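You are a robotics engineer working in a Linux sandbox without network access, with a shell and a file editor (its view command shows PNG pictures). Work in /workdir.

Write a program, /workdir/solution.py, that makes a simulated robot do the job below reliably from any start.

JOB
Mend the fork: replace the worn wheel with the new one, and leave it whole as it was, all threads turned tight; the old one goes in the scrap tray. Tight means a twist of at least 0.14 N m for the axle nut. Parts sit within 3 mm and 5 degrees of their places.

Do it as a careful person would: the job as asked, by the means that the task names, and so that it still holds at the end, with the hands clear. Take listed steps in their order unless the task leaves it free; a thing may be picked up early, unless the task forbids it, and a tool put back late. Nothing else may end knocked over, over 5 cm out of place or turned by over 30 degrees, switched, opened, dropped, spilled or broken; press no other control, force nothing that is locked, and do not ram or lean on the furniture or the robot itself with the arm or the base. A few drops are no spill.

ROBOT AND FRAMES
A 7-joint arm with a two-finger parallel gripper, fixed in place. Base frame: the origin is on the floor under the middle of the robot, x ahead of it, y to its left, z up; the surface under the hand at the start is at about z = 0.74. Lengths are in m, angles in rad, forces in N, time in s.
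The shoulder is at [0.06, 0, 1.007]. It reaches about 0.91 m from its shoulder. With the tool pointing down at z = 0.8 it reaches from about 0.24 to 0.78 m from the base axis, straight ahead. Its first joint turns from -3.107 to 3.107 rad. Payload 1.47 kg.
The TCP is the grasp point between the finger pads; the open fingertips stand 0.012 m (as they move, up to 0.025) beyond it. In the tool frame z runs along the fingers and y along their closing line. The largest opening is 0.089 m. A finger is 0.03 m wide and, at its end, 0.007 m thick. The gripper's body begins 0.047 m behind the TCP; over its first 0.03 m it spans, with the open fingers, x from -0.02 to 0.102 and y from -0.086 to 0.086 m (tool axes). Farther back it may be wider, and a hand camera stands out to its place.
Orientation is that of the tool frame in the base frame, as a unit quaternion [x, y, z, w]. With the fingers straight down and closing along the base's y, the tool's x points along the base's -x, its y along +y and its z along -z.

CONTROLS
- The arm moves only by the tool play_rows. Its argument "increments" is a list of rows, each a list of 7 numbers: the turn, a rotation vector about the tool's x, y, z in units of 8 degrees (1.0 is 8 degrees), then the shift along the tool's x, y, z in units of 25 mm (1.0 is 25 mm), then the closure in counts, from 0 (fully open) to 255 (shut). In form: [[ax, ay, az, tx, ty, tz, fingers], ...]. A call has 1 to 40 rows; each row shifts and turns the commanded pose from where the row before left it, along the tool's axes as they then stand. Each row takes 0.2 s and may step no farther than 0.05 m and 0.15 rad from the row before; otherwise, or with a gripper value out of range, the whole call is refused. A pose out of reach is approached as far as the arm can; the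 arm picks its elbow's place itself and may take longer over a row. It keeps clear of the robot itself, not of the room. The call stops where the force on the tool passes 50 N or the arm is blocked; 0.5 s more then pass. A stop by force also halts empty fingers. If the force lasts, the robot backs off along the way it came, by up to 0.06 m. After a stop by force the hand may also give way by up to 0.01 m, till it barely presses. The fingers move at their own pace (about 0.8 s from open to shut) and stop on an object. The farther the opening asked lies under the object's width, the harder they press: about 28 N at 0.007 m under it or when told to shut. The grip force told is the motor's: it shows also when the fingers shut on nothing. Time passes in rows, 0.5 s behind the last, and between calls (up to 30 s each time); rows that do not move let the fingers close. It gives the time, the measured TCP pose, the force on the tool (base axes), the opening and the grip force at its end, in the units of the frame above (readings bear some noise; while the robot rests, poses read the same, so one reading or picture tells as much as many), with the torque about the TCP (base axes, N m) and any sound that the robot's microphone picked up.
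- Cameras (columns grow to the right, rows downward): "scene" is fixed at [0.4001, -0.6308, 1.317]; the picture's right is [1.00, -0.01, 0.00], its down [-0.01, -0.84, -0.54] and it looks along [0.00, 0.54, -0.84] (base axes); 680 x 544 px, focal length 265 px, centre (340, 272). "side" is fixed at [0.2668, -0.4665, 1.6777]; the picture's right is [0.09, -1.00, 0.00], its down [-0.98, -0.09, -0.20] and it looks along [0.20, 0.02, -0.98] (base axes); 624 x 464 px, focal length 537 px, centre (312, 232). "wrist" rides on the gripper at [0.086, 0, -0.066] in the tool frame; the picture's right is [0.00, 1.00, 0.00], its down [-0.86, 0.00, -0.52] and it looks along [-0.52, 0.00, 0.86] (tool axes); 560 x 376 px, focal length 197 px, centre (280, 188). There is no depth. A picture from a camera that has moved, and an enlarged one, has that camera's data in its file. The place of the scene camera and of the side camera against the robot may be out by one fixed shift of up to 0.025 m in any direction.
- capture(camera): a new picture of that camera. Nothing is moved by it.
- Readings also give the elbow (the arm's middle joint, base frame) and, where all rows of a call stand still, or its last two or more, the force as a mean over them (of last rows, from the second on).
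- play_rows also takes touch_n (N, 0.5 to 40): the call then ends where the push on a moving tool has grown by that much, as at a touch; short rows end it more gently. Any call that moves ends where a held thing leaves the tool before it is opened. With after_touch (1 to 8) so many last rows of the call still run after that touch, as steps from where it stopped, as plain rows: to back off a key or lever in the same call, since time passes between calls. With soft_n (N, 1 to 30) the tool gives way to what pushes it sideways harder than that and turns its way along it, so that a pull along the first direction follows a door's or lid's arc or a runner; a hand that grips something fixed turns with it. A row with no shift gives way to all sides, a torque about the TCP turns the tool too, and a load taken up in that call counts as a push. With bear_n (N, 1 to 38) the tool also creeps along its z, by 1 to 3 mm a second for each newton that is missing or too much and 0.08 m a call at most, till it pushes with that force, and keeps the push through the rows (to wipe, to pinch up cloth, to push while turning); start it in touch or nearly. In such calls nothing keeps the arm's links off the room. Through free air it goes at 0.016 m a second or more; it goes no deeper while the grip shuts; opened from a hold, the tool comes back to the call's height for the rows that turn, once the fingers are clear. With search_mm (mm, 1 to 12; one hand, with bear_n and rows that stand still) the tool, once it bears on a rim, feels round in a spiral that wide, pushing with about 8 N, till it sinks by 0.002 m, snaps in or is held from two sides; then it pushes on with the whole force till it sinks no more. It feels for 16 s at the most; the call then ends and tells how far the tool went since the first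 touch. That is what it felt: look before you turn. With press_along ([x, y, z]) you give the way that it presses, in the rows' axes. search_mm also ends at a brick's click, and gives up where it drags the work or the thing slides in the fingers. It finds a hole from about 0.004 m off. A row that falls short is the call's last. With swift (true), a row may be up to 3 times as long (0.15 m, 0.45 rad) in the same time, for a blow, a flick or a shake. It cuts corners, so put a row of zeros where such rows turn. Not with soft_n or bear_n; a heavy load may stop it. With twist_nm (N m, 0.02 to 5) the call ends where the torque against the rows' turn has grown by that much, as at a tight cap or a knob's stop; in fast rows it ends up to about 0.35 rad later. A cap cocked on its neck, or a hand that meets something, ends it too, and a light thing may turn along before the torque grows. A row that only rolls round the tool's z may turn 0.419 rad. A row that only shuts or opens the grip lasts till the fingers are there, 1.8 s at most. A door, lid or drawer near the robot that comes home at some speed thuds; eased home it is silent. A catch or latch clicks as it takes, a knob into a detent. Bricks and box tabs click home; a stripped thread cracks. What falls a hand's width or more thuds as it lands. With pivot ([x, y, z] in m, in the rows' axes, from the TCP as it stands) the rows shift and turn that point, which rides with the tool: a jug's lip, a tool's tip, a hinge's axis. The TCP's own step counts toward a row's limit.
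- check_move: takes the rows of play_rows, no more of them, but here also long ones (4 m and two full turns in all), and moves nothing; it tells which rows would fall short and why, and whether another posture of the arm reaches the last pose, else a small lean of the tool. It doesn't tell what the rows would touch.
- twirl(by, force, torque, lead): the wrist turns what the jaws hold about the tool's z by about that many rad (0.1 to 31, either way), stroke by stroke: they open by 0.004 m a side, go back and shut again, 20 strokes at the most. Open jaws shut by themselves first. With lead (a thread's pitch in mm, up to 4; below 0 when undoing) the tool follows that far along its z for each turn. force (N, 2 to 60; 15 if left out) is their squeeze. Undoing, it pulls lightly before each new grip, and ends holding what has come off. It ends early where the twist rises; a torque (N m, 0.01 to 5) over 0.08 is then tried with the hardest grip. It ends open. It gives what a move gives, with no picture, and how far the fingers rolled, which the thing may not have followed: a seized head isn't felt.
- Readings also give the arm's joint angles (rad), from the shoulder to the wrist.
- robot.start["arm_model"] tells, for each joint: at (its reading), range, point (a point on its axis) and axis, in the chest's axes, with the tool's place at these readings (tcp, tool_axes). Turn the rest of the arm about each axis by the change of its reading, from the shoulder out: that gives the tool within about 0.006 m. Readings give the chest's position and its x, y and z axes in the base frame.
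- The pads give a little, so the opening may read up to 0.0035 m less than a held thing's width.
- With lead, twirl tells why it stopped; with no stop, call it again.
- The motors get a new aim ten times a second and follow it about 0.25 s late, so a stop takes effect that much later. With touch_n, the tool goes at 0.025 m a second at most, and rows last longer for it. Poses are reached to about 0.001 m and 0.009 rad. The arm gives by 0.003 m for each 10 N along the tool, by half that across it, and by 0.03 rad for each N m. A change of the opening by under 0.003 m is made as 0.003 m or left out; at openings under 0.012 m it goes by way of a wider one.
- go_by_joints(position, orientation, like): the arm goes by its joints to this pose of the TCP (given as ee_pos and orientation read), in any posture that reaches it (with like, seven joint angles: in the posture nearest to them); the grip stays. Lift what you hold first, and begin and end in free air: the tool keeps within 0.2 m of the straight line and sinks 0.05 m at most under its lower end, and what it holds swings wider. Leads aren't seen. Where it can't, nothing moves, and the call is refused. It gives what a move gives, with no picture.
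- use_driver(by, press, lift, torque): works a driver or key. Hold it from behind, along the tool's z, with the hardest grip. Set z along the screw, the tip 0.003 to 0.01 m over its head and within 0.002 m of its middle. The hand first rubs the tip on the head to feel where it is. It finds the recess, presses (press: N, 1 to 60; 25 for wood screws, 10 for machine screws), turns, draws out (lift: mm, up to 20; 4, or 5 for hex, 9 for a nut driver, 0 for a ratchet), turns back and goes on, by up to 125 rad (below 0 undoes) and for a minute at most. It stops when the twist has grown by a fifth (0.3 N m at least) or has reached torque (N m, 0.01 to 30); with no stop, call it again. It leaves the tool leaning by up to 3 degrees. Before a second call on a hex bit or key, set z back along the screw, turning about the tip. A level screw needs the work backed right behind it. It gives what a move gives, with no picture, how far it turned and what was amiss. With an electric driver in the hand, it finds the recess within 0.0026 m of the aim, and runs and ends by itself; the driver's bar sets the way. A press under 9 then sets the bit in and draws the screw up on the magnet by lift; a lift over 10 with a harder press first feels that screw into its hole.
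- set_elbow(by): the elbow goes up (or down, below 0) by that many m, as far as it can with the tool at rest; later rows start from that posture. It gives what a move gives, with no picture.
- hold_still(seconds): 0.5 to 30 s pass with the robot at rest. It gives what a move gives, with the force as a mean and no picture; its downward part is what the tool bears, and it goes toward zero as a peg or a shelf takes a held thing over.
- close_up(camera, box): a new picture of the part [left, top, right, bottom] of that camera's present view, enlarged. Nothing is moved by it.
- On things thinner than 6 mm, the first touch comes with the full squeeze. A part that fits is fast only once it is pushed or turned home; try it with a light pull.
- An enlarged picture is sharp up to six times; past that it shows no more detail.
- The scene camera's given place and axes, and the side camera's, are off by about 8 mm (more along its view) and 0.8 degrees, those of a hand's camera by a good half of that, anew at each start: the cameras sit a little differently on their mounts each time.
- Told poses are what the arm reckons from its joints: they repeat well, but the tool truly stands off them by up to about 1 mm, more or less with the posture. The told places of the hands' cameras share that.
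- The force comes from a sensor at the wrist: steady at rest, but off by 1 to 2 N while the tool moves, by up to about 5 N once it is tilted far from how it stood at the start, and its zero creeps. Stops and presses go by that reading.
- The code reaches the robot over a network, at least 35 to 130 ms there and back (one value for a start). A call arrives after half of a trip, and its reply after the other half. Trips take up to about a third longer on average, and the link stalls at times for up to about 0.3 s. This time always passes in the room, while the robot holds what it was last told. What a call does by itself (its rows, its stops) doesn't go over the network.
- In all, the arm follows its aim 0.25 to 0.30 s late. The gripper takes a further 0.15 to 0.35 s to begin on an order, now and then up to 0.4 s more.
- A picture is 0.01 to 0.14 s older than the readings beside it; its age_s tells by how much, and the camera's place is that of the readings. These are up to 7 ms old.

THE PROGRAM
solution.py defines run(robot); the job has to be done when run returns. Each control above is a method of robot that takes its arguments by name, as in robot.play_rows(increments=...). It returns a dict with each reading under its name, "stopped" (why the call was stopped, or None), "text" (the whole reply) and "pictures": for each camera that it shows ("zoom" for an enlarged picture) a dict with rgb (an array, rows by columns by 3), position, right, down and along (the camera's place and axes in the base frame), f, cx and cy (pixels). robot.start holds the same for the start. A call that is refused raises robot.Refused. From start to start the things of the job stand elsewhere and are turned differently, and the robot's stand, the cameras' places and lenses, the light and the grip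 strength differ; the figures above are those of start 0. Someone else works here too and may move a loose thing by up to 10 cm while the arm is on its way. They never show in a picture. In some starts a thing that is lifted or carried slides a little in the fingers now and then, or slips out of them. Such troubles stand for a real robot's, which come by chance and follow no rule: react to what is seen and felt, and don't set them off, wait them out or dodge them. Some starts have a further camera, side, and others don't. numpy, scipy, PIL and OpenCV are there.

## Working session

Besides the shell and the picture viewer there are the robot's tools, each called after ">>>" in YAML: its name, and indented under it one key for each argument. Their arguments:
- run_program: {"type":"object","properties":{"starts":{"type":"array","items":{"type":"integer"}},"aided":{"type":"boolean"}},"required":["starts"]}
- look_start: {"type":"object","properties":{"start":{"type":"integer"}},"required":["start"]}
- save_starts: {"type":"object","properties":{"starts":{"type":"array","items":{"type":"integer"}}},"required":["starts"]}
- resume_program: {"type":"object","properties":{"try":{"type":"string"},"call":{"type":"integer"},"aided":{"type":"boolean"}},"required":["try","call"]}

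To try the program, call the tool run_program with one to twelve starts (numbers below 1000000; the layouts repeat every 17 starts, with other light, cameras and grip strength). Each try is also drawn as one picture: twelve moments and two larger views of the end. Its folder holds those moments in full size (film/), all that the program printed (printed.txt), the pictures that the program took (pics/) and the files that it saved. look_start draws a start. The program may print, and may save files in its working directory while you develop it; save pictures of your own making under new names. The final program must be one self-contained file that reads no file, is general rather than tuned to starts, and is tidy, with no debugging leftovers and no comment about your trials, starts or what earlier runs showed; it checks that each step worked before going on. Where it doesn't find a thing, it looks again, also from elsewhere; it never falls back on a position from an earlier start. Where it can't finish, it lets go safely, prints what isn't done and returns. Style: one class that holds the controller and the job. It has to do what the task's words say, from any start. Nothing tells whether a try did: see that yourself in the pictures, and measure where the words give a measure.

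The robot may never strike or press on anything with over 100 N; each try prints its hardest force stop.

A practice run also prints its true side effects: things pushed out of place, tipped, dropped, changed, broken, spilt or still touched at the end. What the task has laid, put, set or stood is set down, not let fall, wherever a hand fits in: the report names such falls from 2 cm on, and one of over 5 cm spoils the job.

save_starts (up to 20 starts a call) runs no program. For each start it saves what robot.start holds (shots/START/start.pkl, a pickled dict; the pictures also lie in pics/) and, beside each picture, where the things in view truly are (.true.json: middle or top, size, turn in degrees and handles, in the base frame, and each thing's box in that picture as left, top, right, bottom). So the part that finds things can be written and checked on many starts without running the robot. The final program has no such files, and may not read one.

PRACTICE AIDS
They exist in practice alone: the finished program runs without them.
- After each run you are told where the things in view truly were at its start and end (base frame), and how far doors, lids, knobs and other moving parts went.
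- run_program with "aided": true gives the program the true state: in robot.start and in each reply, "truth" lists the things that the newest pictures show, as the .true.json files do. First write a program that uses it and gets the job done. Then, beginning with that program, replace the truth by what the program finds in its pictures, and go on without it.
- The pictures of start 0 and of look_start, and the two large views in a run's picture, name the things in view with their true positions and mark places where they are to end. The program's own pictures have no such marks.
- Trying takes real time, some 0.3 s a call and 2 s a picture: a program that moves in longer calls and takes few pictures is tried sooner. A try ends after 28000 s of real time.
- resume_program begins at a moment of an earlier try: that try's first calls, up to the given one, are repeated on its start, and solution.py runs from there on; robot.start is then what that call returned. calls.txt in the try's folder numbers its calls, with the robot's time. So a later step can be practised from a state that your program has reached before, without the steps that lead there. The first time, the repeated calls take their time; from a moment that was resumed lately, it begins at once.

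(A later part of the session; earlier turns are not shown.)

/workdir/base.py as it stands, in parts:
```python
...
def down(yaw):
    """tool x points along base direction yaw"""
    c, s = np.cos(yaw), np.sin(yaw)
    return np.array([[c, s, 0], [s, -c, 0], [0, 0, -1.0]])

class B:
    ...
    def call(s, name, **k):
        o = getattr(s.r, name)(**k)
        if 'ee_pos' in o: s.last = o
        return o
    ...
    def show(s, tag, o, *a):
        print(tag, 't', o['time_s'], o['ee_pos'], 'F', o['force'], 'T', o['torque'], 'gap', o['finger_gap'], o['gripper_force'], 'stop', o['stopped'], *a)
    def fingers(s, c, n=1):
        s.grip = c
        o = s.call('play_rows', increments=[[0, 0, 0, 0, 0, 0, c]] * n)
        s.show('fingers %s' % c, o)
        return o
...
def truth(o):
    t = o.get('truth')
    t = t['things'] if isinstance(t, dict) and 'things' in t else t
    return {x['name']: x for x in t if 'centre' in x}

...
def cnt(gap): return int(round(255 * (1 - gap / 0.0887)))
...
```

```bash
cd /workdir; tail -1 runs/010_start1/calls.txt | tr '\n' ';'; cat > e7.py <<'EOF'
def extra(o): return {k:v for k,v in o.items() if k not in ('text','truth','pictures','ee_pos','orientation','force','torque','joint angles','elbow','chest position','chest axes','gripper_force')}
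def run(robot):
    b = B(robot); b.grip=111
    A = np.array([0.47,-0.37,0.0]); Y=np.pi/2; D=down(Y); z=lambda h: np.array([0,0,h])
    N=np.array([0.36,-0.3108,0])
    b.mv(N+z(0.88),tag=None); b.mv(N+z(0.80),tag=None); b.zoom('a',N+z(0.75),40); b.mv(N+z(0.767),step=0.01); b.tr('axle nut')
    b.fingers(cnt(0.018)); b.mv(N+z(0.87),tag=None); b.mv(A+z(0.87)); b.tr('axle nut')
    for off in [[2.5,0],[0,-2.5],[1.5,0],[0,1.5],[0,0]]:
        P=A+[off[0]*0.001,off[1]*0.001,0]
        b.mv(P+z(0.859),tag=None); print('off',off); o=b.mv(P+z(0.845),step=0.002,touch_n=4); b.tr('axle nut')
        o=b.call('play_rows',increments=[[0,0,0,0,0,0,b.grip]]*6,bear_n=6); b.show('bear',o,extra(o)); b.tr('axle nut'); b.sync()
        if off!=[0,0]: b.mv(b.ap*[1,1,0]+z(0.862),step=0.005,tag=None)
    b.zoom('b',A+z(0.83),60)
    o=b.call('twirl',by=6,force=20,lead=1.25); b.show('tw',o,extra(o)); b.tr('axle nut')
    for k in range(3):
        o=b.call('twirl',by=31,force=20,lead=1.25,torque=0.2); b.show('tw',o,extra(o)); b.tr('axle nut')
        if o['stopped']: break
EOF
cat base.py e7.py > solution.py
```

```text
236 475.0 s capture;
```

>>> resume_program:
  try: "010_start1"
  call: 236
  aided: true

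```text
start 1: the program ran to its end; ended at 675 s after 46 calls; force stops 1, the hardest at 50 N; side effects: none; picture: runs/011_start1/film.png
truly, at the start (base frame, m): new wheel middle [0.366, -0.179, 0.757], turned 135.0 degrees; red fork leg middle [0.47, -0.392, 0.812], turned -90.0 degrees; axle nut middle [0.47, -0.37, 0.824], turned -90.0 degrees; worn wheel middle [0.47, -0.37, 0.789], turned -90.0 degrees; scrap tray top [0.336, -0.537, 0.744], turned -101.0 degrees; roller bearing middle [0.445, -0.02, 0.744], turned 71.0 degrees; shaft nut middle [0.36, -0.015, 0.747], turned -90.0 degrees; orange star wheel middle [0.495, 0.055, 0.747], turned 2.0 degrees; belt pulley middle [0.375, 0.065, 0.748], turned -90.0 degrees; roller shaft middle [0.46, 0.18, 0.83], turned -90.0 degrees
truly, at the end (base frame, m): new wheel middle [0.47, -0.37, 0.789], turned -179.0 degrees; red fork leg middle [0.47, -0.392, 0.812], turned -90.0 degrees; axle nut middle [0.47, -0.37, 0.824], turned 68.0 degrees; worn wheel middle [0.336, -0.537, 0.761], turned -101.0 degrees; scrap tray top [0.336, -0.537, 0.744], turned -101.0 degrees; scrap tray middle [0.336, -0.537, 0.754], turned -101.0 degrees; fork leaflet middle [0.781, -0.459, 0.873], turned -89.0 degrees; roller bearing middle [0.445, -0.02, 0.744], turned 71.0 degrees; shaft nut middle [0.36, -0.015, 0.747], turned -90.0 degrees; orange star wheel middle [0.495, 0.055, 0.747], turned 2.0 degrees
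 'mean force': [-1.57, 1.12, 5.15], 'finger_gap': 0.0255, "joints allow a turn about the tool's z of": [5.934, -0.873], 'stops so far': '1, the hardest at 50 N'}
   TRUE axle nut [0.47, -0.37, 0.831] 82.0 0 [0.825, 0.838]
off [0, 1.5]
mv [0.4704, -0.3697, 0.854] F [0.4, -0.5, 0.2] T [0.06, 0.0, 0.0] gap 0.0255 21.9 stopped in row 4: the force on the tool changed by err [ 0.4 -1.2  9. ] 
   TRUE axle nut [0.47, -0.37, 0.831] 83.0 0 [0.825, 0.838]
bear t 506.2 [0.4703, -0.3697, 0.854] F [-1.1, -0.1, 5.7] T [0.09, 0.05, 0.0] gap 0.0255 21.9 stop None {'stopped': None, 'time_s': 506.2, 'mean force': [-0.87, -0.18, 5.26], 'finger_gap': 0.0255, "joints allow a turn about the tool's z of": [5.934, -0.873], 'stops so far': '1, the hardest at 50 N'}
   TRUE axle nut [0.47, -0.37, 0.831] 83.0 0 [0.825, 0.838]
off [0, 0]
mv [0.4701, -0.3698, 0.8538] F [0.2, -0.4, 0.9] T [0.07, 0.02, -0.01] gap 0.0255 22.3 stopped in row 4: the force on the tool changed by err [0.1 0.2 8.8] 
   TRUE axle nut [0.47, -0.37, 0.831] 83.0 0 [0.825, 0.838]
bear t 511.6 [0.4703, -0.3699, 0.8538] F [-0.6, -0.5, 4.5] T [0.1, 0.02, -0.01] gap 0.0255 21.7 stop None {'stopped': None, 'time_s': 511.6, 'mean force': [-0.68, -0.07, 4.82], 'finger_gap': 0.0255, "joints allow a turn about the tool's z of": [5.934, -0.873], 'stops so far': '1, the hardest at 50 N'}
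   TRUE axle nut [0.47, -0.37, 0.831] 83.0 0 [0.825, 0.838]
tw t 531.1 [0.4714, -0.3698, 0.8528] F [0.3, -0.1, -0.4] T [0.01, 0.04, 0.0] gap 0.0388 0.0 stop None {'stopped': None, 'time_s': 531.1, 'mean force': [-0.46, -0.33, -0.23], 'finger_gap': 0.0388, 'stops so far': '1, the hardest at 50 N', 'fingers rolled': 6.004, 'strokes': 3}
   TRUE axle nut [0.47, -0.37, 0.83] 99.0 0 [0.824, 0.837]
tw t 596.3 [0.4702, -0.3695, 0.8497] F [0.3, 0.1, 0.4] T [-0.02, 0.03, -0.01] gap 0.0388 0.1 stop None {'stopped': None, 'time_s': 596.3, 'mean force': [0.18, -0.08, 0.24], 'finger_gap': 0.0388, 'stops so far': '1, the hardest at 50 N', 'fingers rolled': 18.5, 'strokes': 7}
   TRUE axle nut [0.47, -0.37, 0.826] 119.0 0 [0.82, 0.833]
tw t 674.4 [0.4701, -0.3701, 0.8471] F [0.1, 0.2, 0.7] T [-0.03, 0.0, 0.0] gap 0.0391 0.0 stop the twist at the wrist rose to the torque asked for {'stopped': 'the twist at the wrist rose to the torque asked for', 'time_s': 674.4, 'mean force': [0.13, 0.08, 0.54], 'finger_gap': 0.0391, 'stops so far': '1, the hardest at 50 N', 'fingers rolled': 13.038, 'strokes': 8}
   TRUE axle nut [0.47, -0.37, 0.824] 68.0 0 [0.817, 0.83]
```

```bash
cd /workdir; R=$(ls -d runs/* | tail -1); head -22 $R/printed.txt | cut -c1-330
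```

```text
mv [0.36, -0.3109, 0.7672] F [0.5, -0.7, -0.1] T [0.1, 0.07, 0.0] gap 0.0503 0.0  err [ 0.  -0.1  0.2] 
   TRUE axle nut [0.36, -0.311, 0.747] 83.0 0 [0.74, 0.753]
fingers 203 t 481.5 [0.3599, -0.3108, 0.7672] F [0.2, -0.6, -0.3] T [0.09, 0.02, 0.0] gap 0.0255 21.6 stop None
mv [0.4708, -0.37, 0.8697] F [0.0, -0.8, -0.7] T [0.1, -0.03, -0.01] gap 0.0255 21.8  err [ 0.8  0.  -0.3] 
   TRUE axle nut [0.471, -0.37, 0.849] 83.0 0 [0.842, 0.856]
off [2.5, 0]
mv [0.4701, -0.3699, 0.8533] F [2.4, -0.5, -1.2] T [0.05, -0.19, -0.01] gap 0.0258 22.4 stopped in row 5: the force on the tool passed its err [-2.4  0.1  8.3] 
   TRUE axle nut [0.47, -0.37, 0.831] 79.0 0 [0.825, 0.838]
bear t 488.4 [0.4701, -0.3699, 0.8533] F [0.3, 2.2, 4.9] T [0.13, -0.07, -0.03] gap 0.0258 21.9 stop None {'stopped': None, 'time_s': 488.4, 'mean force': [0.16, 2.2, 5.22], 'finger_gap': 0.0258, "joints allow a turn about the tool's z of": [5.934, -0.873], 'stops so far': '1, the hardest at 50 N'}
   TRUE axle nut [0.47, -0.37, 0.831] 79.0 0 [0.825, 0.838]
off [0, -2.5]
mv [0.4703, -0.3706, 0.8534] F [-0.9, 2.1, 0.9] T [0.09, 0.06, -0.01] gap 0.0255 22.2 stopped in row 4: the force on the tool changed by err [0.3 1.9 8.4] 
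   TRUE axle nut [0.47, -0.37, 0.831] 82.0 0 [0.825, 0.838]
bear t 494.5 [0.4704, -0.3705, 0.8534] F [-2.9, 5.0, 4.5] T [0.21, -0.02, -0.02] gap 0.0255 22.0 stop None {'stopped': None, 'time_s': 494.5, 'mean force': [-2.59, 5.16, 4.87], 'finger_gap': 0.0255, "joints allow a turn about the tool's z of": [5.934, -0.873], 'stops so far': '1, the hardest at 50 N'}
   TRUE axle nut [0.47, -0.37, 0.831] 82.0 0 [0.825, 0.838]
off [1.5, 0]
mv [0.4705, -0.371, 0.8536] F [0.2, -0.8, 0.3] T [0.1, 0.04, -0.01] gap 0.0255 21.9 stopped in row 5: the force on the tool changed by err [-1.  -1.   8.6] 
   TRUE axle nut [0.47, -0.37, 0.831] 82.0 0 [0.825, 0.838]
bear t 500.9 [0.4705, -0.371, 0.8536] F [-1.6, 1.2, 5.4] T [0.14, 0.14, -0.01] gap 0.0255 22.1 stop None {'stopped': None, 'time_s': 500.9, 'mean force': [-1.57, 1.12, 5.15], 'finger_gap': 0.0255, "joints allow a turn about the tool's z of": [5.934, -0.873], 'stops so far': '1, the hardest at 50 N'}
   TRUE axle nut [0.47, -0.37, 0.831] 82.0 0 [0.825, 0.838]
off [0, 1.5]
mv [0.4704, -0.3697, 0.854] F [0.4, -0.5, 0.2] T [0.06, 0.0, 0.0] gap 0.0255 21.9 stopped in row 4: the force on the tool changed by err [ 0.4 -1.2  9. ] 
```

```bash
cd /workdir; tail -1 runs/011_start1/calls.txt | tr '\n' ';'; cat > e8.py <<'EOF'
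def run(robot):
    b = B(robot); b.grip=143
    b.fingers(143); print(b.last["joints allow a turn about the tool's z of"])
    b.fingers(255)
    for k in range(40):
        o=b.call('play_rows',increments=[[0,0,0.25,0,0,0,255]])
        print(k,o['torque'][2],round(o['joint angles'][6],3),truth(o)['axle nut']['yaw'],o['gripper_force'],o['stopped'] or '',[ (a,o[a]) for a in o if 'sound' in a or 'heard' in a],end=' | ')
    print(o['text'])
EOF
cat base.py e8.py > solution.py
```

```text
282 674.5 s capture;
```

>>> resume_program:
  try: "011_start1"
  call: 282
  aided: true

```text
start 1: the program ran to its end; ended at 710 s after 42 calls; force stops 1, the hardest at 50 N; side effects: sf nut is still touched; picture: runs/012_start1/film.png
truly, at the start (base frame, m): new wheel middle [0.366, -0.179, 0.757], turned 135.0 degrees; red fork leg middle [0.47, -0.392, 0.812], turned -90.0 degrees; axle nut middle [0.47, -0.37, 0.824], turned -90.0 degrees; worn wheel middle [0.47, -0.37, 0.789], turned -90.0 degrees; scrap tray top [0.336, -0.537, 0.744], turned -101.0 degrees; roller bearing middle [0.445, -0.02, 0.744], turned 71.0 degrees; shaft nut middle [0.36, -0.015, 0.747], turned -90.0 degrees; orange star wheel middle [0.495, 0.055, 0.747], turned 2.0 degrees; belt pulley middle [0.375, 0.065, 0.748], turned -90.0 degrees; roller shaft middle [0.46, 0.18, 0.83], turned -90.0 degrees
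truly, at the end (base frame, m): new wheel middle [0.47, -0.37, 0.789], turned -179.0 degrees; red fork leg middle [0.47, -0.392, 0.812], turned -90.0 degrees; axle nut middle [0.47, -0.37, 0.824], turned 66.0 degrees; worn wheel middle [0.336, -0.537, 0.761], turned -101.0 degrees; scrap tray top [0.336, -0.537, 0.744], turned -101.0 degrees; scrap tray middle [0.336, -0.537, 0.754], turned -101.0 degrees; fork leaflet middle [0.781, -0.459, 0.873], turned -89.0 degrees; roller bearing middle [0.445, -0.02, 0.744], turned 71.0 degrees; shaft nut middle [0.36, -0.015, 0.747], turned -90.0 degrees; orange star wheel middle [0.495, 0.055, 0.747], turned 2.0 degrees
fingers 143 t 675.3 [0.47, -0.37, 0.8473] F [0.1, -0.1, 0.7] T [0.01, 0.0, 0.0] gap 0.0391 0.1 stop None
[3.665, -3.665]
fingers 255 t 676.8 [0.47, -0.3701, 0.8473] F [0.4, 0.1, 0.6] T [0.0, 0.04, 0.0] gap 0.0255 28.2 stop None
0 0.24 -0.038 68.0 28.3  [] | 1 0.21 -0.003 66.0 27.3  [] | 2 0.26 0.026 66.0 27.5  [] | 3 0.26 0.058 66.0 28.1  [] | 4 0.18 0.093 66.0 28.2  [] | 5 0.18 0.126 66.0 27.4  [] | 6 0.17 0.155 66.0 27.9  [] | 7 0.2 0.19 66.0 27.7  [] | 8 0.22 0.222 66.0 28.1  [] | 9 0.25 0.253 66.0 27.7  [] | 10 0.25 0.291 66.0 27.8  [] | 11 0.24 0.325 66.0 27.8  [] | 12 0.22 0.356 66.0 28.0  [] | 13 0.16 0.391 66.0 28.5  [] | 14 0.18 0.419 66.0 27.9  [] | 15 0.22 0.45 66.0 27.7  [] | 16 0.24 0.483 66.0 28.4  [] | 17 0.27 0.52 66.0 28.0  [] | 18 0.29 0.545 66.0 27.0  [] | 19 0.26 0.583 66.0 27.4  [] | 20 0.25 0.613 66.0 27.5  [] | 21 0.21 0.648 66.0 27.6  [] | 22 0.21 0.686 66.0 27.8  [] | 23 0.23 0.717 66.0 27.4  [] | 24 0.24 0.747 66.0 27.7  [] | 25 0.26 0.78 66.0 27.8  [] | 26 0.18 0.815 66.0 27.6  [] | 27 0.2 0.84 66.0 28.4  [] | 28 0.16 0.881 66.0 27.7  [] | 29 0.17 0.908 66.0 27.9  [] | 30 0.2 0.946 66.0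 28.2  [] | 31 0.25 0.976 66.0 27.4  [] | 32 0.27 1.005 66.0 27.8  [] | 33 0.27 1.033 66.0 27.8  [] | 34 0.19 1.08 66.0 28.1  [] | 35 0.2 1.107 66.0 28.1  [] | 36 0.19 1.141 66.0 28.1  [] | 37 0.19 1.168 66.0 28.1  [] | 38 0.22 1.199 66.0 27.7  [] | 39 0.25 1.232 66.0 28.0  [] | time_s: 710.0
ee_pos: [0.4701, -0.3701, 0.8477]
orientation: [-0.471, 0.882, 0.003, -0.001]
force: [0.3, 0.5, 0.7]
torque: [-0.07, 0.01, 0.25]
finger_gap: 0.0258
gripper_force: 28.0
joint angles: [-0.269, 0.468, -0.525, 1.847, 0.29, 0.911, 1.232]
elbow: [0.2192, -0.0712, 1.2481]
joints allow a turn about the tool's z of: [2.269, -5.061]
chest position: [0.0001, -0.0001, 1.0069]
chest axes: [[1.0, 0.0, 0.0], [0.0, 1.0, 0.0], [0.0, 0.0, 1.0]]
stops so far: 1, the hardest at 50 N
```

```bash
cd /workdir; df -h . | tail -1; cat > aided.py <<'EOF'
import numpy as np, cv2, pickle
from scipy.spatial.transform import Rotation as Rot
UP=np.array([0,0,1.0])
def wrap(a): return (a + np.pi) % (2 * np.pi) - np.pi
def radial(p): return np.arctan2(p[1], p[0] - 0.06)
def rz(a): return Rot.from_rotvec([0,0,a]).as_matrix()
def down(yaw): return rz(yaw)@np.diag([1.,-1,-1])
def yaw_of(R): return np.arctan2(R[1,0]+R[0,1],R[0,0]-R[1,1])
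def cnt(gap): return int(round(255 * (1 - gap / 0.0887)))
def proj(pic, P):
    d = np.asarray(P) - pic['position']; z = d @ pic['along']
    return np.array([pic['cx'] + pic['f'] * (d @ pic['right']) / z, pic['cy'] + pic['f'] * (d @ pic['down']) / z]).T
class B:
    def __init__(s, robot):
        s.r=robot; s.last=robot.start; s.grip=0; s.sync(); s.k=0
        c=robot.start['pictures']['wrist']; R=s.R
        s.cam={k:R.T@c[k] for k in ('right','down','along')}; s.cam['position']=R.T@(c['position']-s.p); s.f=c['f']
        s.T={}; s.note(robot.start)
    p=property(lambda s: np.array(s.last['ee_pos'],float))
    R=property(lambda s: Rot.from_quat(s.last['orientation']).as_matrix())
    gap=property(lambda s: s.last['finger_gap'])
    def sync(s): s.ap,s.aR=s.p,s.R
    def note(s,o):
        for t in o.get('truth') or []:
            if 'centre' in t: s.T[t['name']]=t
            elif 'top' in t and t['name']=='scrap tray': s.T['scrap tray']=dict(t,centre=t['top'],tilt=0)
    def c(s,n): return np.array(s.T[n]['centre'])
    def call(s,name,**k):
        o=getattr(s.r,name)(**k)
        if 'ee_pos' in o: s.last=o
        s.note(o)
        for key in o:
            if key not in KNOWN: print('   KEY',key,o[key])
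        if o['stopped'] and 'as much as was asked' not in o['stopped']: print('   STOP',name,o['stopped'])
        return o
    def mv(s,p,R=None,step=0.035,**k):
        p=np.array(p,float); p0,R0=s.ap,s.aR
        if R is None: R=R0
        j7=s.last['joint angles'][6]
        turn=wrap(yaw_of(R)-radial(p))-(-j7+wrap(yaw_of(R0)-radial(p0)+j7))+wrap(radial(p)-radial(p0))
        if abs(wrap(turn))<0.2: turn=wrap(turn)
        rv=Rot.from_matrix(R0.T@rz(-turn)@R).as_rotvec()
        n=int(max(1,np.ceil(np.linalg.norm(p-p0)/step),np.ceil((abs(turn)+np.linalg.norm(rv))/0.14)))
        rows=[]; Rp=R0
        for i in range(1,n+1):
            Ri=rz(turn*i/n)@R0@Rot.from_rotvec(rv*i/n).as_matrix()
            rows.append([float(x) for x in [*(Rot.from_matrix(Rp.T@Ri).as_rotvec()/np.radians(8)),*(Rp.T@(p-p0)/n/0.025),s.grip]]); Rp=Ri
        while rows:
            o=s.call('play_rows',increments=rows[:40],**k); rows=rows[40:]
            if o['stopped']: break
        if o['stopped']:
            d=(p-p0)/max(1e-9,np.linalg.norm(p-p0)); s.ap=p0+d*((s.p-p0)@d); s.aR=R
            if 'as much as was asked' not in o['stopped']: s.sync()
        else:
            s.ap,s.aR=p,R
            if np.linalg.norm(s.p-p)>0.004: print('   SHORT',np.round(s.p-p,4)); s.sync()
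            elif np.linalg.norm(o['force'])<4:
                s.ap=p+0.3*(s.p-p); s.aR=R@Rot.from_rotvec(0.3*Rot.from_matrix(R.T@s.R).as_rotvec()).as_matrix()
        return o
    def fingers(s,gap):
        s.grip=cnt(gap); return s.call('play_rows',increments=[[0,0,0,0,0,0,s.grip]])
    def snap(s,name,P=None,size=None,cam='wrist'):
        if P is None: o=s.call('capture',camera=cam); pic=o['pictures'][cam]
        else:
            c={k:s.R@v for k,v in s.cam.items()}; c['position']=c['position']+s.p; c.update(f=s.f,cx=280,cy=188)
            u,v=proj(c,P); hv=float(np.clip(s.f*size/((P-c['position'])@c['along']),32,187)); hu=hv*560/376
            u=np.clip(u,hu,560-hu); v=np.clip(v,hv,376-hv)
            o=s.call('close_up',camera='wrist',box=[int(u-hu),int(v-hv),int(u+hu),int(v+hv)]); pic=o['pictures']['zoom']
        d=dict(pic); d.update(tcp=s.p,R=s.R,gap=s.gap,truth=dict(s.T)); d['rgb']=cv2.imencode('.png',pic['rgb'])[1]
        pickle.dump(d,open('%02d_%s.pkl'%(s.k,name),'wb')); s.k+=1
    def inhand(s,tag,n):
        print(tag,n,'tcp',s.last['ee_pos'],'rel',np.round(s.R.T@(s.c(n)-s.p)*1000).tolist(),'tilt',s.T[n]['tilt'],'gap',s.gap,s.last['gripper_force'])
KNOWN={'stopped','text','time_s','ee_pos','orientation','force','mean force','torque','finger_gap','gripper_force','joint angles','elbow',"joints allow a turn about the tool's z of",'chest position','chest axes','truth','pictures','stops so far','fingers rolled','strokes'}
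def okyaw(p,ys): return min(ys,key=lambda y:abs(wrap(y-radial(p)))>2.6)
def run(robot):
    b=B(robot); z=lambda P,h: np.array([P[0],P[1],h])
    NUT,LEG,OLD,NEW,TRAY='axle nut','red fork leg','worn wheel','new wheel','scrap tray'
    A=b.c(NUT); a=np.radians(b.T[LEG]['yaw']); U=np.array([np.cos(a),np.sin(a),0]); V=np.cross(UP,U); Y=a+np.pi; D=down(Y)
    b.mv(z(A-0.08*U-0.08*V,1.0),D); b.snap('over'); b.snap('scene',cam='scene')
    C=z(A+0.025*U,0.79); s0=np.sign(wrap(Y-radial(A)))
    for w in [2.1,0,-2.1]:
        b.mv(z(A+0.02*U,0.90),down(radial(A)+s0*w)); b.snap('cal',C,0.075)
    b.mv(z(A+0.02*U,0.90),D); b.snap('cal',C,0.075)
    b.fingers(0); b.mv(z(A,0.865),D); b.mv(z(A,0.845),step=0.002,touch_n=3); print('touch',b.p[2]); b.mv(z(A,0.865))
    b.fingers(0.045); b.snap('nutjig',z(A,0.826),0.025); b.mv(z(A,0.8445),step=0.005); b.fingers(0.018); b.snap('nutgrip',z(A,0.826),0.022)
    for k in range(4):
        o=b.call('twirl',by=-31,force=40,lead=-1.25); print('rolled',o['fingers rolled'],o['strokes'],b.c(NUT))
        if o['finger_gap']<0.03: break
    b.sync(); b.mv(z(b.ap,0.868),step=0.005); b.snap('nuthand',b.p-0.016*UP,0.022); b.inhand('off',NUT)
    def spot(extra):
        obs=[(b.c(NEW),0.05),(b.c(TRAY),0.09)]+extra
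        cs=[A+u*U-v*V for u in np.arange(-0.1,0.16,0.01) for v in (0.105,0.12)]
        return max(cs,key=lambda c:min([0.075]+[np.linalg.norm((c-o)[:2])-r for o,r in obs])-0.05*np.linalg.norm((c-A)[:2]))
    def park(n,P,h,op):
        b.mv(z(P,0.868),D,step=0.025); b.inhand('carried',n); b.mv(z(P,h+0.012),step=0.025); b.mv(z(P,h-0.012),step=0.002,touch_n=3); b.inhand('set',n)
        b.fingers(op); b.mv(z(P,0.88))
    def pick(n,h,op,cl,size,top,yaw=None):
        b.fingers(op)
        for k in range(3):
            P=b.c(n); R=down(okyaw(P,[Y,Y-1,Y+1]) if yaw is None else yaw())
            if n==LEG: P=P-0.002*R[:,0]
            b.mv(z(P,0.88),R); b.snap('look'); b.snap('far_'+n[:3],z(P,top),size*1.3)
            b.mv(z(P,h+0.045)); b.snap('near_'+n[:3],z(P,top),size); b.mv(z(P,h),step=0.005,touch_n=4); b.snap('at_'+n[:3],z(P,top),size)
            if np.linalg.norm((b.c(n)-P)[:2])<0.005: break
            print('MOVED',n,P,b.c(n),b.T[n]['yaw']); b.mv(z(P,0.88)); b.snap('scene',cam='scene')
        b.fingers(cl); b.inhand('grip',n); b.mv(z(P,0.868),step=0.025); b.inhand('lifted',n)
    N=spot([]); park(NUT,N,0.768,0.045)
    G=A+0.024*U; b.fingers(0.056); b.mv(z(G,0.88),D); b.snap('legjig',z(G,0.815),0.045); b.mv(z(G,0.833),step=0.01); b.fingers(0.028); b.snap('leggrip',z(G,0.817),0.04); b.inhand('grip',LEG)
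    b.mv(z(G,0.868),step=0.004); b.snap('leghand',b.p-0.016*UP,0.04); b.inhand('off',LEG)
    park(LEG,spot([(N,0.02)]),0.7665,0.056)
    b.fingers(0.0887); b.mv(z(A,0.88),D); b.snap('oldjig',z(A,0.8),0.045); b.mv(z(A,0.792),step=0.01); b.fingers(0.068); b.snap('oldgrip',z(A,0.8),0.04); b.inhand('grip',OLD)
    b.mv(z(A,0.868),step=0.005); b.snap('oldhand',b.p+0.008*UP,0.04); b.inhand('off',OLD)
    b.snap('scene',cam='scene')
    for k in range(2):
        T=b.c(TRAY); t=np.radians(b.T[TRAY]['yaw']); ty=min([t,t+np.pi],key=lambda y:abs(wrap(y-radial(T))))
        e=np.array([np.cos(radial(T)),np.sin(radial(T)),0]); r=np.hypot(T[0]-0.06,T[1]); lean=np.arcsin(max(0,r-0.70)/0.247)
        R=Rot.from_rotvec(-lean*np.cross(UP,e)).as_matrix()@down(ty)
        b.mv(z(T,0.868),R,step=0.025); b.snap('trayhand'); b.inhand('carried',OLD); b.mv(z(T,0.80),step=0.02); b.snap('trayhand')
        if np.linalg.norm((b.c(TRAY)-T)[:2])<0.005: break
        print('MOVED tray',T,b.c(TRAY)); b.mv(z(T,0.868))
    b.mv(z(T,0.755),step=0.002,touch_n=4); b.inhand('set',OLD); b.fingers(0.084); b.mv(z(T,0.88),step=0.02); b.snap('traydone')
    b.mv(z(A,0.88),D); b.snap('barejig',z(A+0.02*U,0.8),0.06)
    pick(NEW,0.761,0.0887,0.068,0.04,0.77)
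    def fit(n,P,h0,h1,size,top):
        b.mv(z(P,0.868),D,step=0.025); b.snap('hand_'+n[:3],b.p+top*UP,size); b.inhand('carried',n)
        rel=b.c(n)-b.p; P=P-rel*[1,1,0]-(0.002*U if n==LEG else 0)
        b.mv(z(P,h0),step=0.01); o=b.mv(z(P,h1-0.006),step=0.002,touch_n=6); b.inhand('touch',n)
        if b.p[2]>h1+0.003:
            o=b.call('play_rows',increments=[[0,0,0,0,0,0,b.grip]]*15,bear_n=8); b.sync(); b.inhand('bear',n)
        if b.p[2]>h1+0.003:
            o=b.call('play_rows',increments=[[0,0,0,0,0,0,b.grip]]*15,bear_n=10,search_mm=4); b.sync(); b.inhand('search',n)
    fit(NEW,A,0.856,0.792,0.04,0.008); b.fingers(0.0887); b.mv(z(A,0.88),step=0.02); b.snap('newjig',z(A,0.8),0.045)
    pick(LEG,0.7665,0.056,0.028,0.045,0.75,lambda:np.radians(b.T[LEG]['yaw'])+np.pi)
    fit(LEG,G,0.860,0.833,0.04,-0.016); b.fingers(0.05); b.mv(z(G,0.88),step=0.02); b.snap('legjig',z(G,0.815),0.045)
    pick(NUT,0.767,0.05,0.018,0.022,0.752)
    fit(NUT,A,0.860,0.8525,0.022,-0.014)
    for k in range(5):
        o=b.call('twirl',by=31,force=20,lead=1.25,torque=0.17); print('rolled',o['fingers rolled'],o['strokes'],b.c(NUT),b.p)
        if o['stopped']: break
    b.sync(); b.fingers(0)
    for k in range(3): o=b.call('play_rows',increments=[[0,0,0.5,0,0,0,255]]); print('torque',o['torque'][2],o['gripper_force'],end='; ')
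    b.fingers(0.045); b.sync(); b.mv(z(A,0.9)); b.snap('end',C,0.075)
    print('END',{n:(b.T[n]['centre'],b.T[n]['yaw'],b.T[n]['tilt']) for n in (NUT,LEG,NEW,OLD)})
EOF
cp aided.py solution.py
```

```text
/dev/vda        252G  1.6G   80G   2% /
```

>>> run_program:
  starts: [0,5]
  aided: true

```text
start 0: the program ran to its end; ended at 503 s after 129 calls; force stops 0; side effects: none; picture: runs/013_start0/film.png
truly, at the start (base frame, m): new wheel middle [0.554, -0.235, 0.757], turned -13.0 degrees; red fork leg middle [0.47, -0.392, 0.812], turned -90.0 degrees; axle nut middle [0.47, -0.37, 0.824], turned -90.0 degrees; worn wheel middle [0.47, -0.37, 0.789], turned -90.0 degrees; scrap tray top [0.435, -0.581, 0.744], turned -68.0 degrees; scrap tray middle [0.435, -0.581, 0.754], turned -68.0 degrees
truly, at the end (base frame, m): new wheel middle [0.47, -0.37, 0.789], turned -15.0 degrees; red fork leg middle [0.47, -0.392, 0.812], turned -90.0 degrees; axle nut middle [0.47, -0.37, 0.824], turned -99.0 degrees; worn wheel middle [0.437, -0.58, 0.761], turned 113.0 degrees; scrap tray top [0.436, -0.581, 0.744], turned -68.0 degrees; scrap tray middle [0.436, -0.581, 0.754], turned -68.0 degrees; fork leaflet middle [0.803, -0.428, 0.873], turned -85.0 degrees; roller bearing middle [0.445, -0.02, 0.744], turned 71.0 degrees; shaft nut middle [0.36, -0.015, 0.747], turned -90.0 degrees
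wheel tcp [0.4713, -0.3699, 0.8676] rel [-1.0, 1.0, 4.0] tilt 0 gap 0.0755 27.1
   KEY stopped in row 35 the force on the tool changed by as much as was asked; the commanded pose now lies on the row's line, as far along as the tool got
touch new wheel tcp [0.4695, -0.3691, 0.7924] rel [-1.0, 1.0, 3.0] tilt 0 gap 0.0755 26.9
   KEY 3.55 times; it has an f, cx and cy of its own 
   KEY taken 
   KEY 3.46 times; it has an f, cx and cy of its own 
   KEY 3.27 times; it has an f, cx and cy of its own 
   KEY 2.43 times; it has an f, cx and cy of its own 
grip red fork leg tcp [0.3665, -0.2701, 0.7663] rel [2.0, 0.0, 21.0] tilt 0 gap 0.036 27.7
lifted red fork leg tcp [0.3659, -0.2695, 0.8677] rel [1.0, 1.0, 21.0] tilt 0 gap 0.036 27.6
   KEY 2.72 times; it has an f, cx and cy of its own 
carried red fork leg tcp [0.4708, -0.3942, 0.8684] rel [2.0, 1.0, 21.0] tilt 0 gap 0.036 27.9
   KEY stopped in row 17 the force on the tool changed by as much as was asked; the commanded pose now lies on the row's line, as far along as the tool got
touch red fork leg tcp [0.4694, -0.3944, 0.8333] rel [2.0, 1.0, 21.0] tilt 0 gap 0.036 27.9
   KEY 3.30 times; it has an f, cx and cy of its own 
   KEY taken 
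   KEY 5.88 times; it has an f, cx and cy of its own 
   KEY 5.88 times; it has an f, cx and cy of its own 
   KEY 4.91 times; it has an f, cx and cy of its own 
grip axle nut tcp [0.3663, -0.3692, 0.7672] rel [0.0, 1.0, 20.0] tilt 0 gap 0.0255 27.3
lifted axle nut tcp [0.3657, -0.3688, 0.8678] rel [-0.0, 1.0, 21.0] tilt 0 gap 0.0255 27.3
   KEY 4.88 times; it has an f, cx and cy of its own 
carried axle nut tcp [0.4697, -0.3705, 0.8679] rel [1.0, 1.0, 21.0] tilt 0 gap 0.0255 27.0
   KEY stopped in row 7 the force on the tool changed by as much as was asked; the commanded pose now lies on the row's line, as far along as the tool got
touch axle nut tcp [0.4692, -0.3701, 0.8522] rel [0.0, 1.0, 21.0] tilt 0 gap 0.0255 27.2
rolled 21.118 7 [ 0.47  -0.37   0.827] [ 0.4692 -0.3705  0.8456]
rolled 15.882 6 [ 0.47  -0.37   0.824] [ 0.4696 -0.3706  0.8416]
   STOP twirl the twist at the wrist rose to the torque asked for
rolled 0.367 2 [ 0.47  -0.37   0.824] [ 0.4693 -0.3704  0.8418]
torque 0.21 27.5; torque 0.24 27.3; torque 0.22 27.8;    KEY 2.33 times; it has an f, cx and cy of its own 
END {'axle nut': ([0.47, -0.37, 0.824], -99.0, 0), 'red fork leg': ([0.47, -0.392, 0.812], -90.0, 1), 'new wheel': ([0.47, -0.37, 0.789], -15.0, 0), 'worn wheel': ([0.437, -0.58, 0.761], 113.0, 0)}

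start 5: the program ran to its end; ended at 499 s after 123 calls; force stops 0; side effects: none; picture: runs/013_start5/film.png
truly, at the start (base frame, m): new wheel middle [0.226, 0.336, 0.757], turned -55.0 degrees; red fork leg middle [0.442, 0.52, 0.812], turned 0.0 degrees; axle nut middle [0.42, 0.52, 0.824], turned 0.0 degrees; worn wheel middle [0.42, 0.52, 0.789], turned 0.0 degrees; scrap tray top [0.648, 0.471, 0.744], turned 8.0 degrees; scrap tray middle [0.648, 0.471, 0.754], turned 8.0 degrees; shaft nut middle [0.065, 0.41, 0.747], turned 0.0 degrees
truly, at the end (base frame, m): new wheel middle [0.42, 0.52, 0.789], turned -55.0 degrees; red fork leg middle [0.442, 0.52, 0.812], turned 0.0 degrees; axle nut middle [0.42, 0.52, 0.824], turned -9.0 degrees; worn wheel middle [0.652, 0.474, 0.761], turned -170.0 degrees; scrap tray top [0.648, 0.471, 0.744], turned 8.0 degrees; scrap tray middle [0.648, 0.471, 0.754], turned 8.0 degrees; fork leaflet middle [0.491, 0.814, 0.873], turned 11.0 degrees; roller bearing middle [0.07, 0.495, 0.744], turned 161.0 degrees; shaft nut middle [0.065, 0.41, 0.747], turned 0.0 degrees
one
   STOP play_rows stopped in row 15: it sank and bears again, or is held from two sides; the commanded pose is now the measured one
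search new wheel tcp [0.4193, 0.5198, 0.792] rel [-1.0, 0.0, 3.0] tilt 2 gap 0.0757 27.7
   KEY 3.57 times; it has an f, cx and cy of its own 
   KEY taken 
   KEY 3.45 times; it has an f, cx and cy of its own 
   KEY 3.27 times; it has an f, cx and cy of its own 
   KEY 2.45 times; it has an f, cx and cy of its own 
grip red fork leg tcp [0.3204, 0.4154, 0.7664] rel [1.0, -0.0, 21.0] tilt 0 gap 0.036 27.7
lifted red fork leg tcp [0.3202, 0.4154, 0.8678] rel [1.0, -0.0, 22.0] tilt 0 gap 0.036 27.7
   KEY 2.74 times; it has an f, cx and cy of its own 
carried red fork leg tcp [0.4441, 0.5203, 0.8673] rel [2.0, -0.0, 21.0] tilt 0 gap 0.036 27.7
   KEY stopped in row 14 the force on the tool changed by as much as was asked; the commanded pose now lies on the row's line, as far along as the tool got
touch red fork leg tcp [0.4441, 0.5205, 0.8386] rel [2.0, -0.0, 22.0] tilt 0 gap 0.036 27.8
bear red fork leg tcp [0.4441, 0.5204, 0.8331] rel [2.0, -0.0, 21.0] tilt 0 gap 0.036 27.4
   SHORT [ 0.0004  0.0003 -0.0056]
   KEY 3.22 times; it has an f, cx and cy of its own 
   KEY taken 
   KEY 5.88 times; it has an f, cx and cy of its own 
   KEY 5.88 times; it has an f, cx and cy of its own 
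   KEY 4.95 times; it has an f, cx and cy of its own 
grip axle nut tcp [0.4203, 0.4151, 0.7668] rel [-1.0, -0.0, 20.0] tilt 1 gap 0.0256 26.7
lifted axle nut tcp [0.42, 0.415, 0.8677] rel [-1.0, 0.0, 20.0] tilt 1 gap 0.0256 27.4
   KEY 4.88 times; it has an f, cx and cy of its own 
carried axle nut tcp [0.4207, 0.5194, 0.8676] rel [-0.0, -0.0, 21.0] tilt 1 gap 0.0256 26.8
   KEY stopped in row 7 the force on the tool changed by as much as was asked; the commanded pose now lies on the row's line, as far along as the tool got
touch axle nut tcp [0.4195, 0.5199, 0.8514] rel [-0.0, 0.0, 20.0] tilt 0 gap 0.0256 27.0
rolled 20.769 7 [0.42  0.52  0.827] [0.42   0.5195 0.8493]
rolled 15.708 6 [0.42  0.52  0.824] [0.4205 0.5206 0.8465]
   STOP twirl the twist at the wrist rose to the torque asked for
rolled 0.716 2 [0.42  0.52  0.824] [0.4203 0.5198 0.846 ]
torque 0.23 27.6; torque 0.26 28.3; torque 0.26 27.5;    KEY 2.37 times; it has an f, cx and cy of its own 
END {'axle nut': ([0.42, 0.52, 0.824], -9.0, 0), 'red fork leg': ([0.442, 0.52, 0.812], 0.0, 1), 'new wheel': ([0.42, 0.52, 0.789], -55.0, 0), 'worn wheel': ([0.652, 0.474, 0.761], -170.0, 0)}
```

```bash
cd /workdir; grep -v 'KEY' runs/013_start5/printed.txt | cut -c1-150 | head -30; grep KEY runs/013_start*/printed.txt | grep -v 'times;\|taken\|stopped in row' | cut -c1-200 | head; grep -v 'KEY' runs/013_start0/printed.txt | cut -c1-150 | head -8; ls -la --time-style=full-iso runs/013_start*/00_over.pkl runs/013_start*/printed.txt
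```

```text
touch 0.8548
rolled -13.265 6 [0.42  0.52  0.826]
rolled -12.741 5 [0.42  0.52  0.829]
   STOP twirl it has come off its thread and is still held
rolled -12.566 5 [0.42  0.52  0.836]
off axle nut tcp [0.4192, 0.5192, 0.8675] rel [-1.0, -0.0, 25.0] tilt 1 gap 0.0256 28.3
carried axle nut tcp [0.4201, 0.4151, 0.867] rel [-1.0, -0.0, 24.0] tilt 1 gap 0.0256 28.4
set axle nut tcp [0.4206, 0.4149, 0.7711] rel [-0.0, 0.0, 24.0] tilt 1 gap 0.0256 27.6
grip red fork leg tcp [0.4442, 0.52, 0.8336] rel [2.0, 0.0, 22.0] tilt 1 gap 0.036 28.0
off red fork leg tcp [0.4442, 0.5201, 0.8687] rel [2.0, -0.0, 22.0] tilt 1 gap 0.036 27.9
carried red fork leg tcp [0.321, 0.4149, 0.8677] rel [2.0, 0.0, 22.0] tilt 1 gap 0.036 27.7
set red fork leg tcp [0.3205, 0.415, 0.7672] rel [2.0, -0.0, 22.0] tilt 1 gap 0.036 27.8
grip worn wheel tcp [0.4208, 0.5198, 0.7919] rel [1.0, 0.0, 3.0] tilt 0 gap 0.0757 27.9
off worn wheel tcp [0.4201, 0.5199, 0.867] rel [0.0, 0.0, 3.0] tilt 0 gap 0.0757 27.9
carried worn wheel tcp [0.6484, 0.471, 0.8686] rel [0.0, 0.0, 3.0] tilt 13 gap 0.0757 27.3
set worn wheel tcp [0.6483, 0.4717, 0.772] rel [0.0, 0.0, 3.0] tilt 13 gap 0.0757 27.6
grip new wheel tcp [0.226, 0.3359, 0.7604] rel [-1.0, 0.0, 2.0] tilt 0 gap 0.0757 27.4
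lifted new wheel tcp [0.2259, 0.3364, 0.868] rel [-0.0, 1.0, 3.0] tilt 0 gap 0.0757 27.8
carried new wheel tcp [0.4202, 0.5204, 0.868] rel [0.0, -0.0, 3.0] tilt 0 gap 0.0757 27.0
touch new wheel tcp [0.4204, 0.5204, 0.8449] rel [-1.0, -0.0, 3.0] tilt 0 gap 0.0757 27.3
bear new wheel tcp [0.4201, 0.5205, 0.8446] rel [-1.0, -0.0, 3.0] tilt 0 gap 0.0757 27.5
   STOP play_rows stopped in row 15: it sank and bears again, or is held from two sides; the commanded pose is now the measured one
search new wheel tcp [0.4193, 0.5198, 0.792] rel [-1.0, 0.0, 3.0] tilt 2 gap 0.0757 27.7
grip red fork leg tcp [0.3204, 0.4154, 0.7664] rel [1.0, -0.0, 21.0] tilt 0 gap 0.036 27.7
lifted red fork leg tcp [0.3202, 0.4154, 0.8678] rel [1.0, -0.0, 22.0] tilt 0 gap 0.036 27.7
carried red fork leg tcp [0.4441, 0.5203, 0.8673] rel [2.0, -0.0, 21.0] tilt 0 gap 0.036 27.7
touch red fork leg tcp [0.4441, 0.5205, 0.8386] rel [2.0, -0.0, 22.0] tilt 0 gap 0.036 27.8
bear red fork leg tcp [0.4441, 0.5204, 0.8331] rel [2.0, -0.0, 21.0] tilt 0 gap 0.036 27.4
   SHORT [ 0.0004  0.0003 -0.0056]
grip axle nut tcp [0.4203, 0.4151, 0.7668] rel [-1.0, -0.0, 20.0] tilt 1 gap 0.0256 26.7
runs/013_start5/printed.txt:   KEY the tool went since the first touch [-0.0007, -0.0006, -0.0527]
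touch 0.8549
rolled -13.09 6 [ 0.47  -0.37   0.826]
rolled -12.566 5 [ 0.47  -0.37   0.829]
   STOP twirl it has come off its thread and is still held
rolled -12.566 5 [ 0.469 -0.37   0.836]
off axle nut tcp [0.4687, -0.3706, 0.8679] rel [1.0, 1.0, 26.0] tilt 0 gap 0.0255 28.1
carried axle nut tcp [0.3648, -0.3696, 0.8683] rel [1.0, 0.0, 26.0] tilt 1 gap 0.0255 28.1
set axle nut tcp [0.3651, -0.3698, 0.7723] rel [1.0, 1.0, 25.0] tilt 1 gap 0.0255 28.2
-rw-r--r-- 1 agent agent 277216 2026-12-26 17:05:29.843671079 +0000 runs/013_start0/00_over.pkl
-rw-r--r-- 1 agent agent   5976 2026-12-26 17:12:59.929796385 +0000 runs/013_start0/printed.txt
-rw-r--r-- 1 agent agent 282226 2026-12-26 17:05:26.171237262 +0000 runs/013_start5/00_over.pkl
-rw-r--r-- 1 agent agent   6138 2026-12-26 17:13:01.753448117 +0000 runs/013_start5/printed.txt
```

View /workdir/runs/013_start5/film.png

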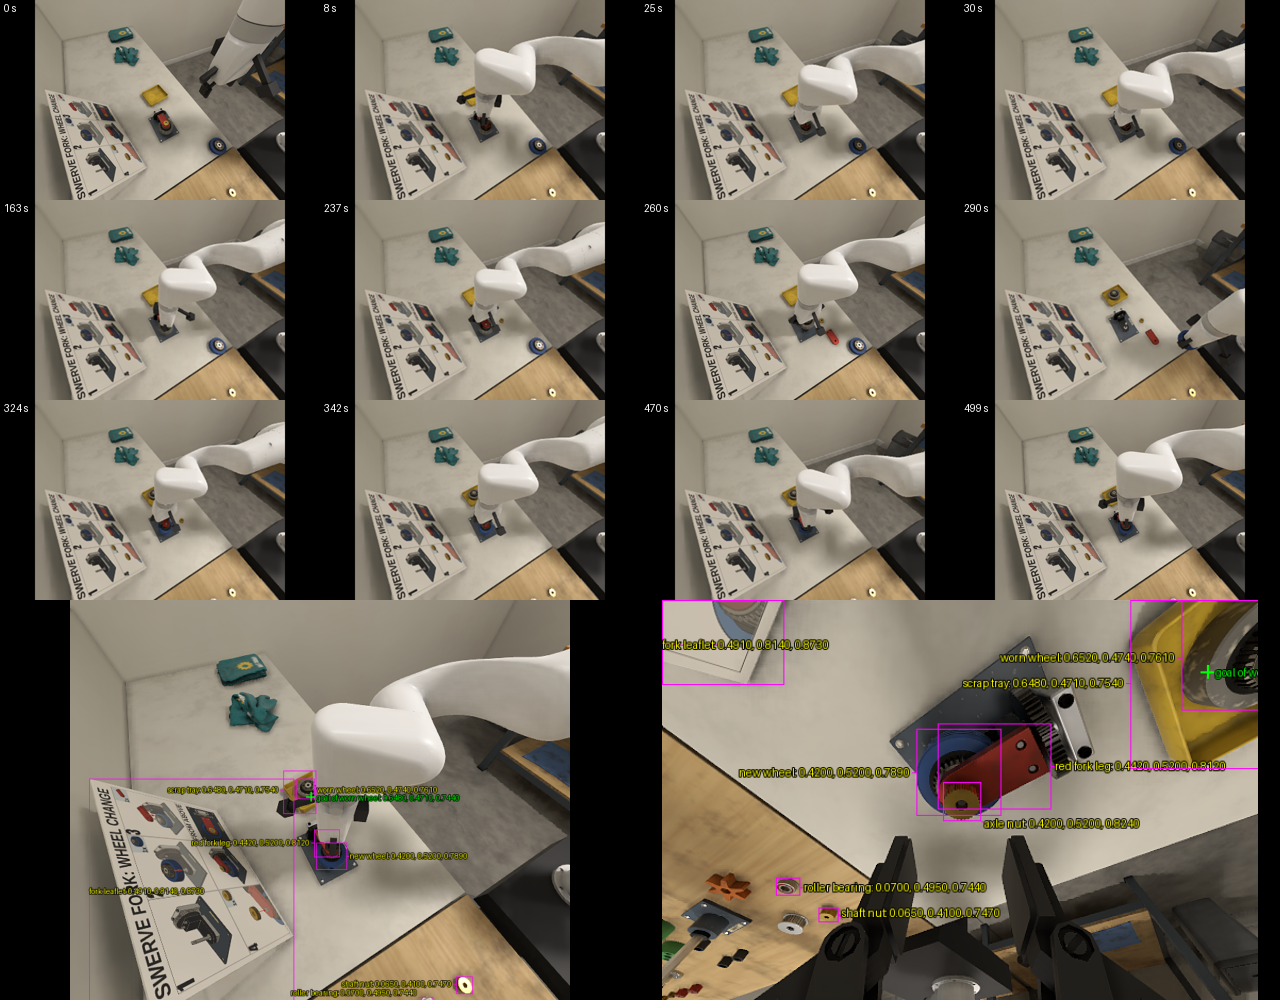

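```bash
cd /workdir; python3 - <<'EOF'
s=open('aided.py').read()
s=s.replace("UP=np.array([0,0,1.0])","UP=np.array([0,0,1.0])\ndef print(*a,**k):\n    import builtins\n    with open('log.txt','a') as f: builtins.print(*a,file=f,**k)")
s=s.replace("if key not in KNOWN: print","if key not in KNOWN and not key.startswith(('stopped in','taken')) and 'times;' not in key: print")
s=s.replace("""    for k in range(4):
        o=b.call('twirl',by=-31,force=40,lead=-1.25); print('rolled',o['fingers rolled'],o['strokes'],b.c(NUT))
        if o['finger_gap']<0.03: break
""","""    rise=0
    for k in range(8):
        o=b.call('twirl',by=-12,force=40,lead=-1.25); print('rolled',o['fingers rolled'],o['strokes'],b.c(NUT),b.p)
        if o['finger_gap']<0.03: break
        rise-=o['fingers rolled']*0.00125/6.283; b.sync(); b.grip=cnt(b.gap); b.mv(z(A,0.844+rise))
""")
s=s.replace("""        if o['stopped']: break
    b.sync(); b.fingers(0)""","""        if o['stopped']: break
        b.sync(); b.grip=cnt(b.gap); b.mv(z(A,b.c(NUT)[2]+0.0215))
    b.sync(); b.fingers(0)""")
s=s.replace("        if b.p[2]>h1+0.003:\n            o=b.call('play_rows',increments=[[0,0,0,0,0,0,b.grip]]*15,bear_n=8); b.sync(); b.inhand('bear',n)\n","")
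open('aided.py','w').write(s)
EOF
cp aided.py solution.py
```

```text
(no output)
```

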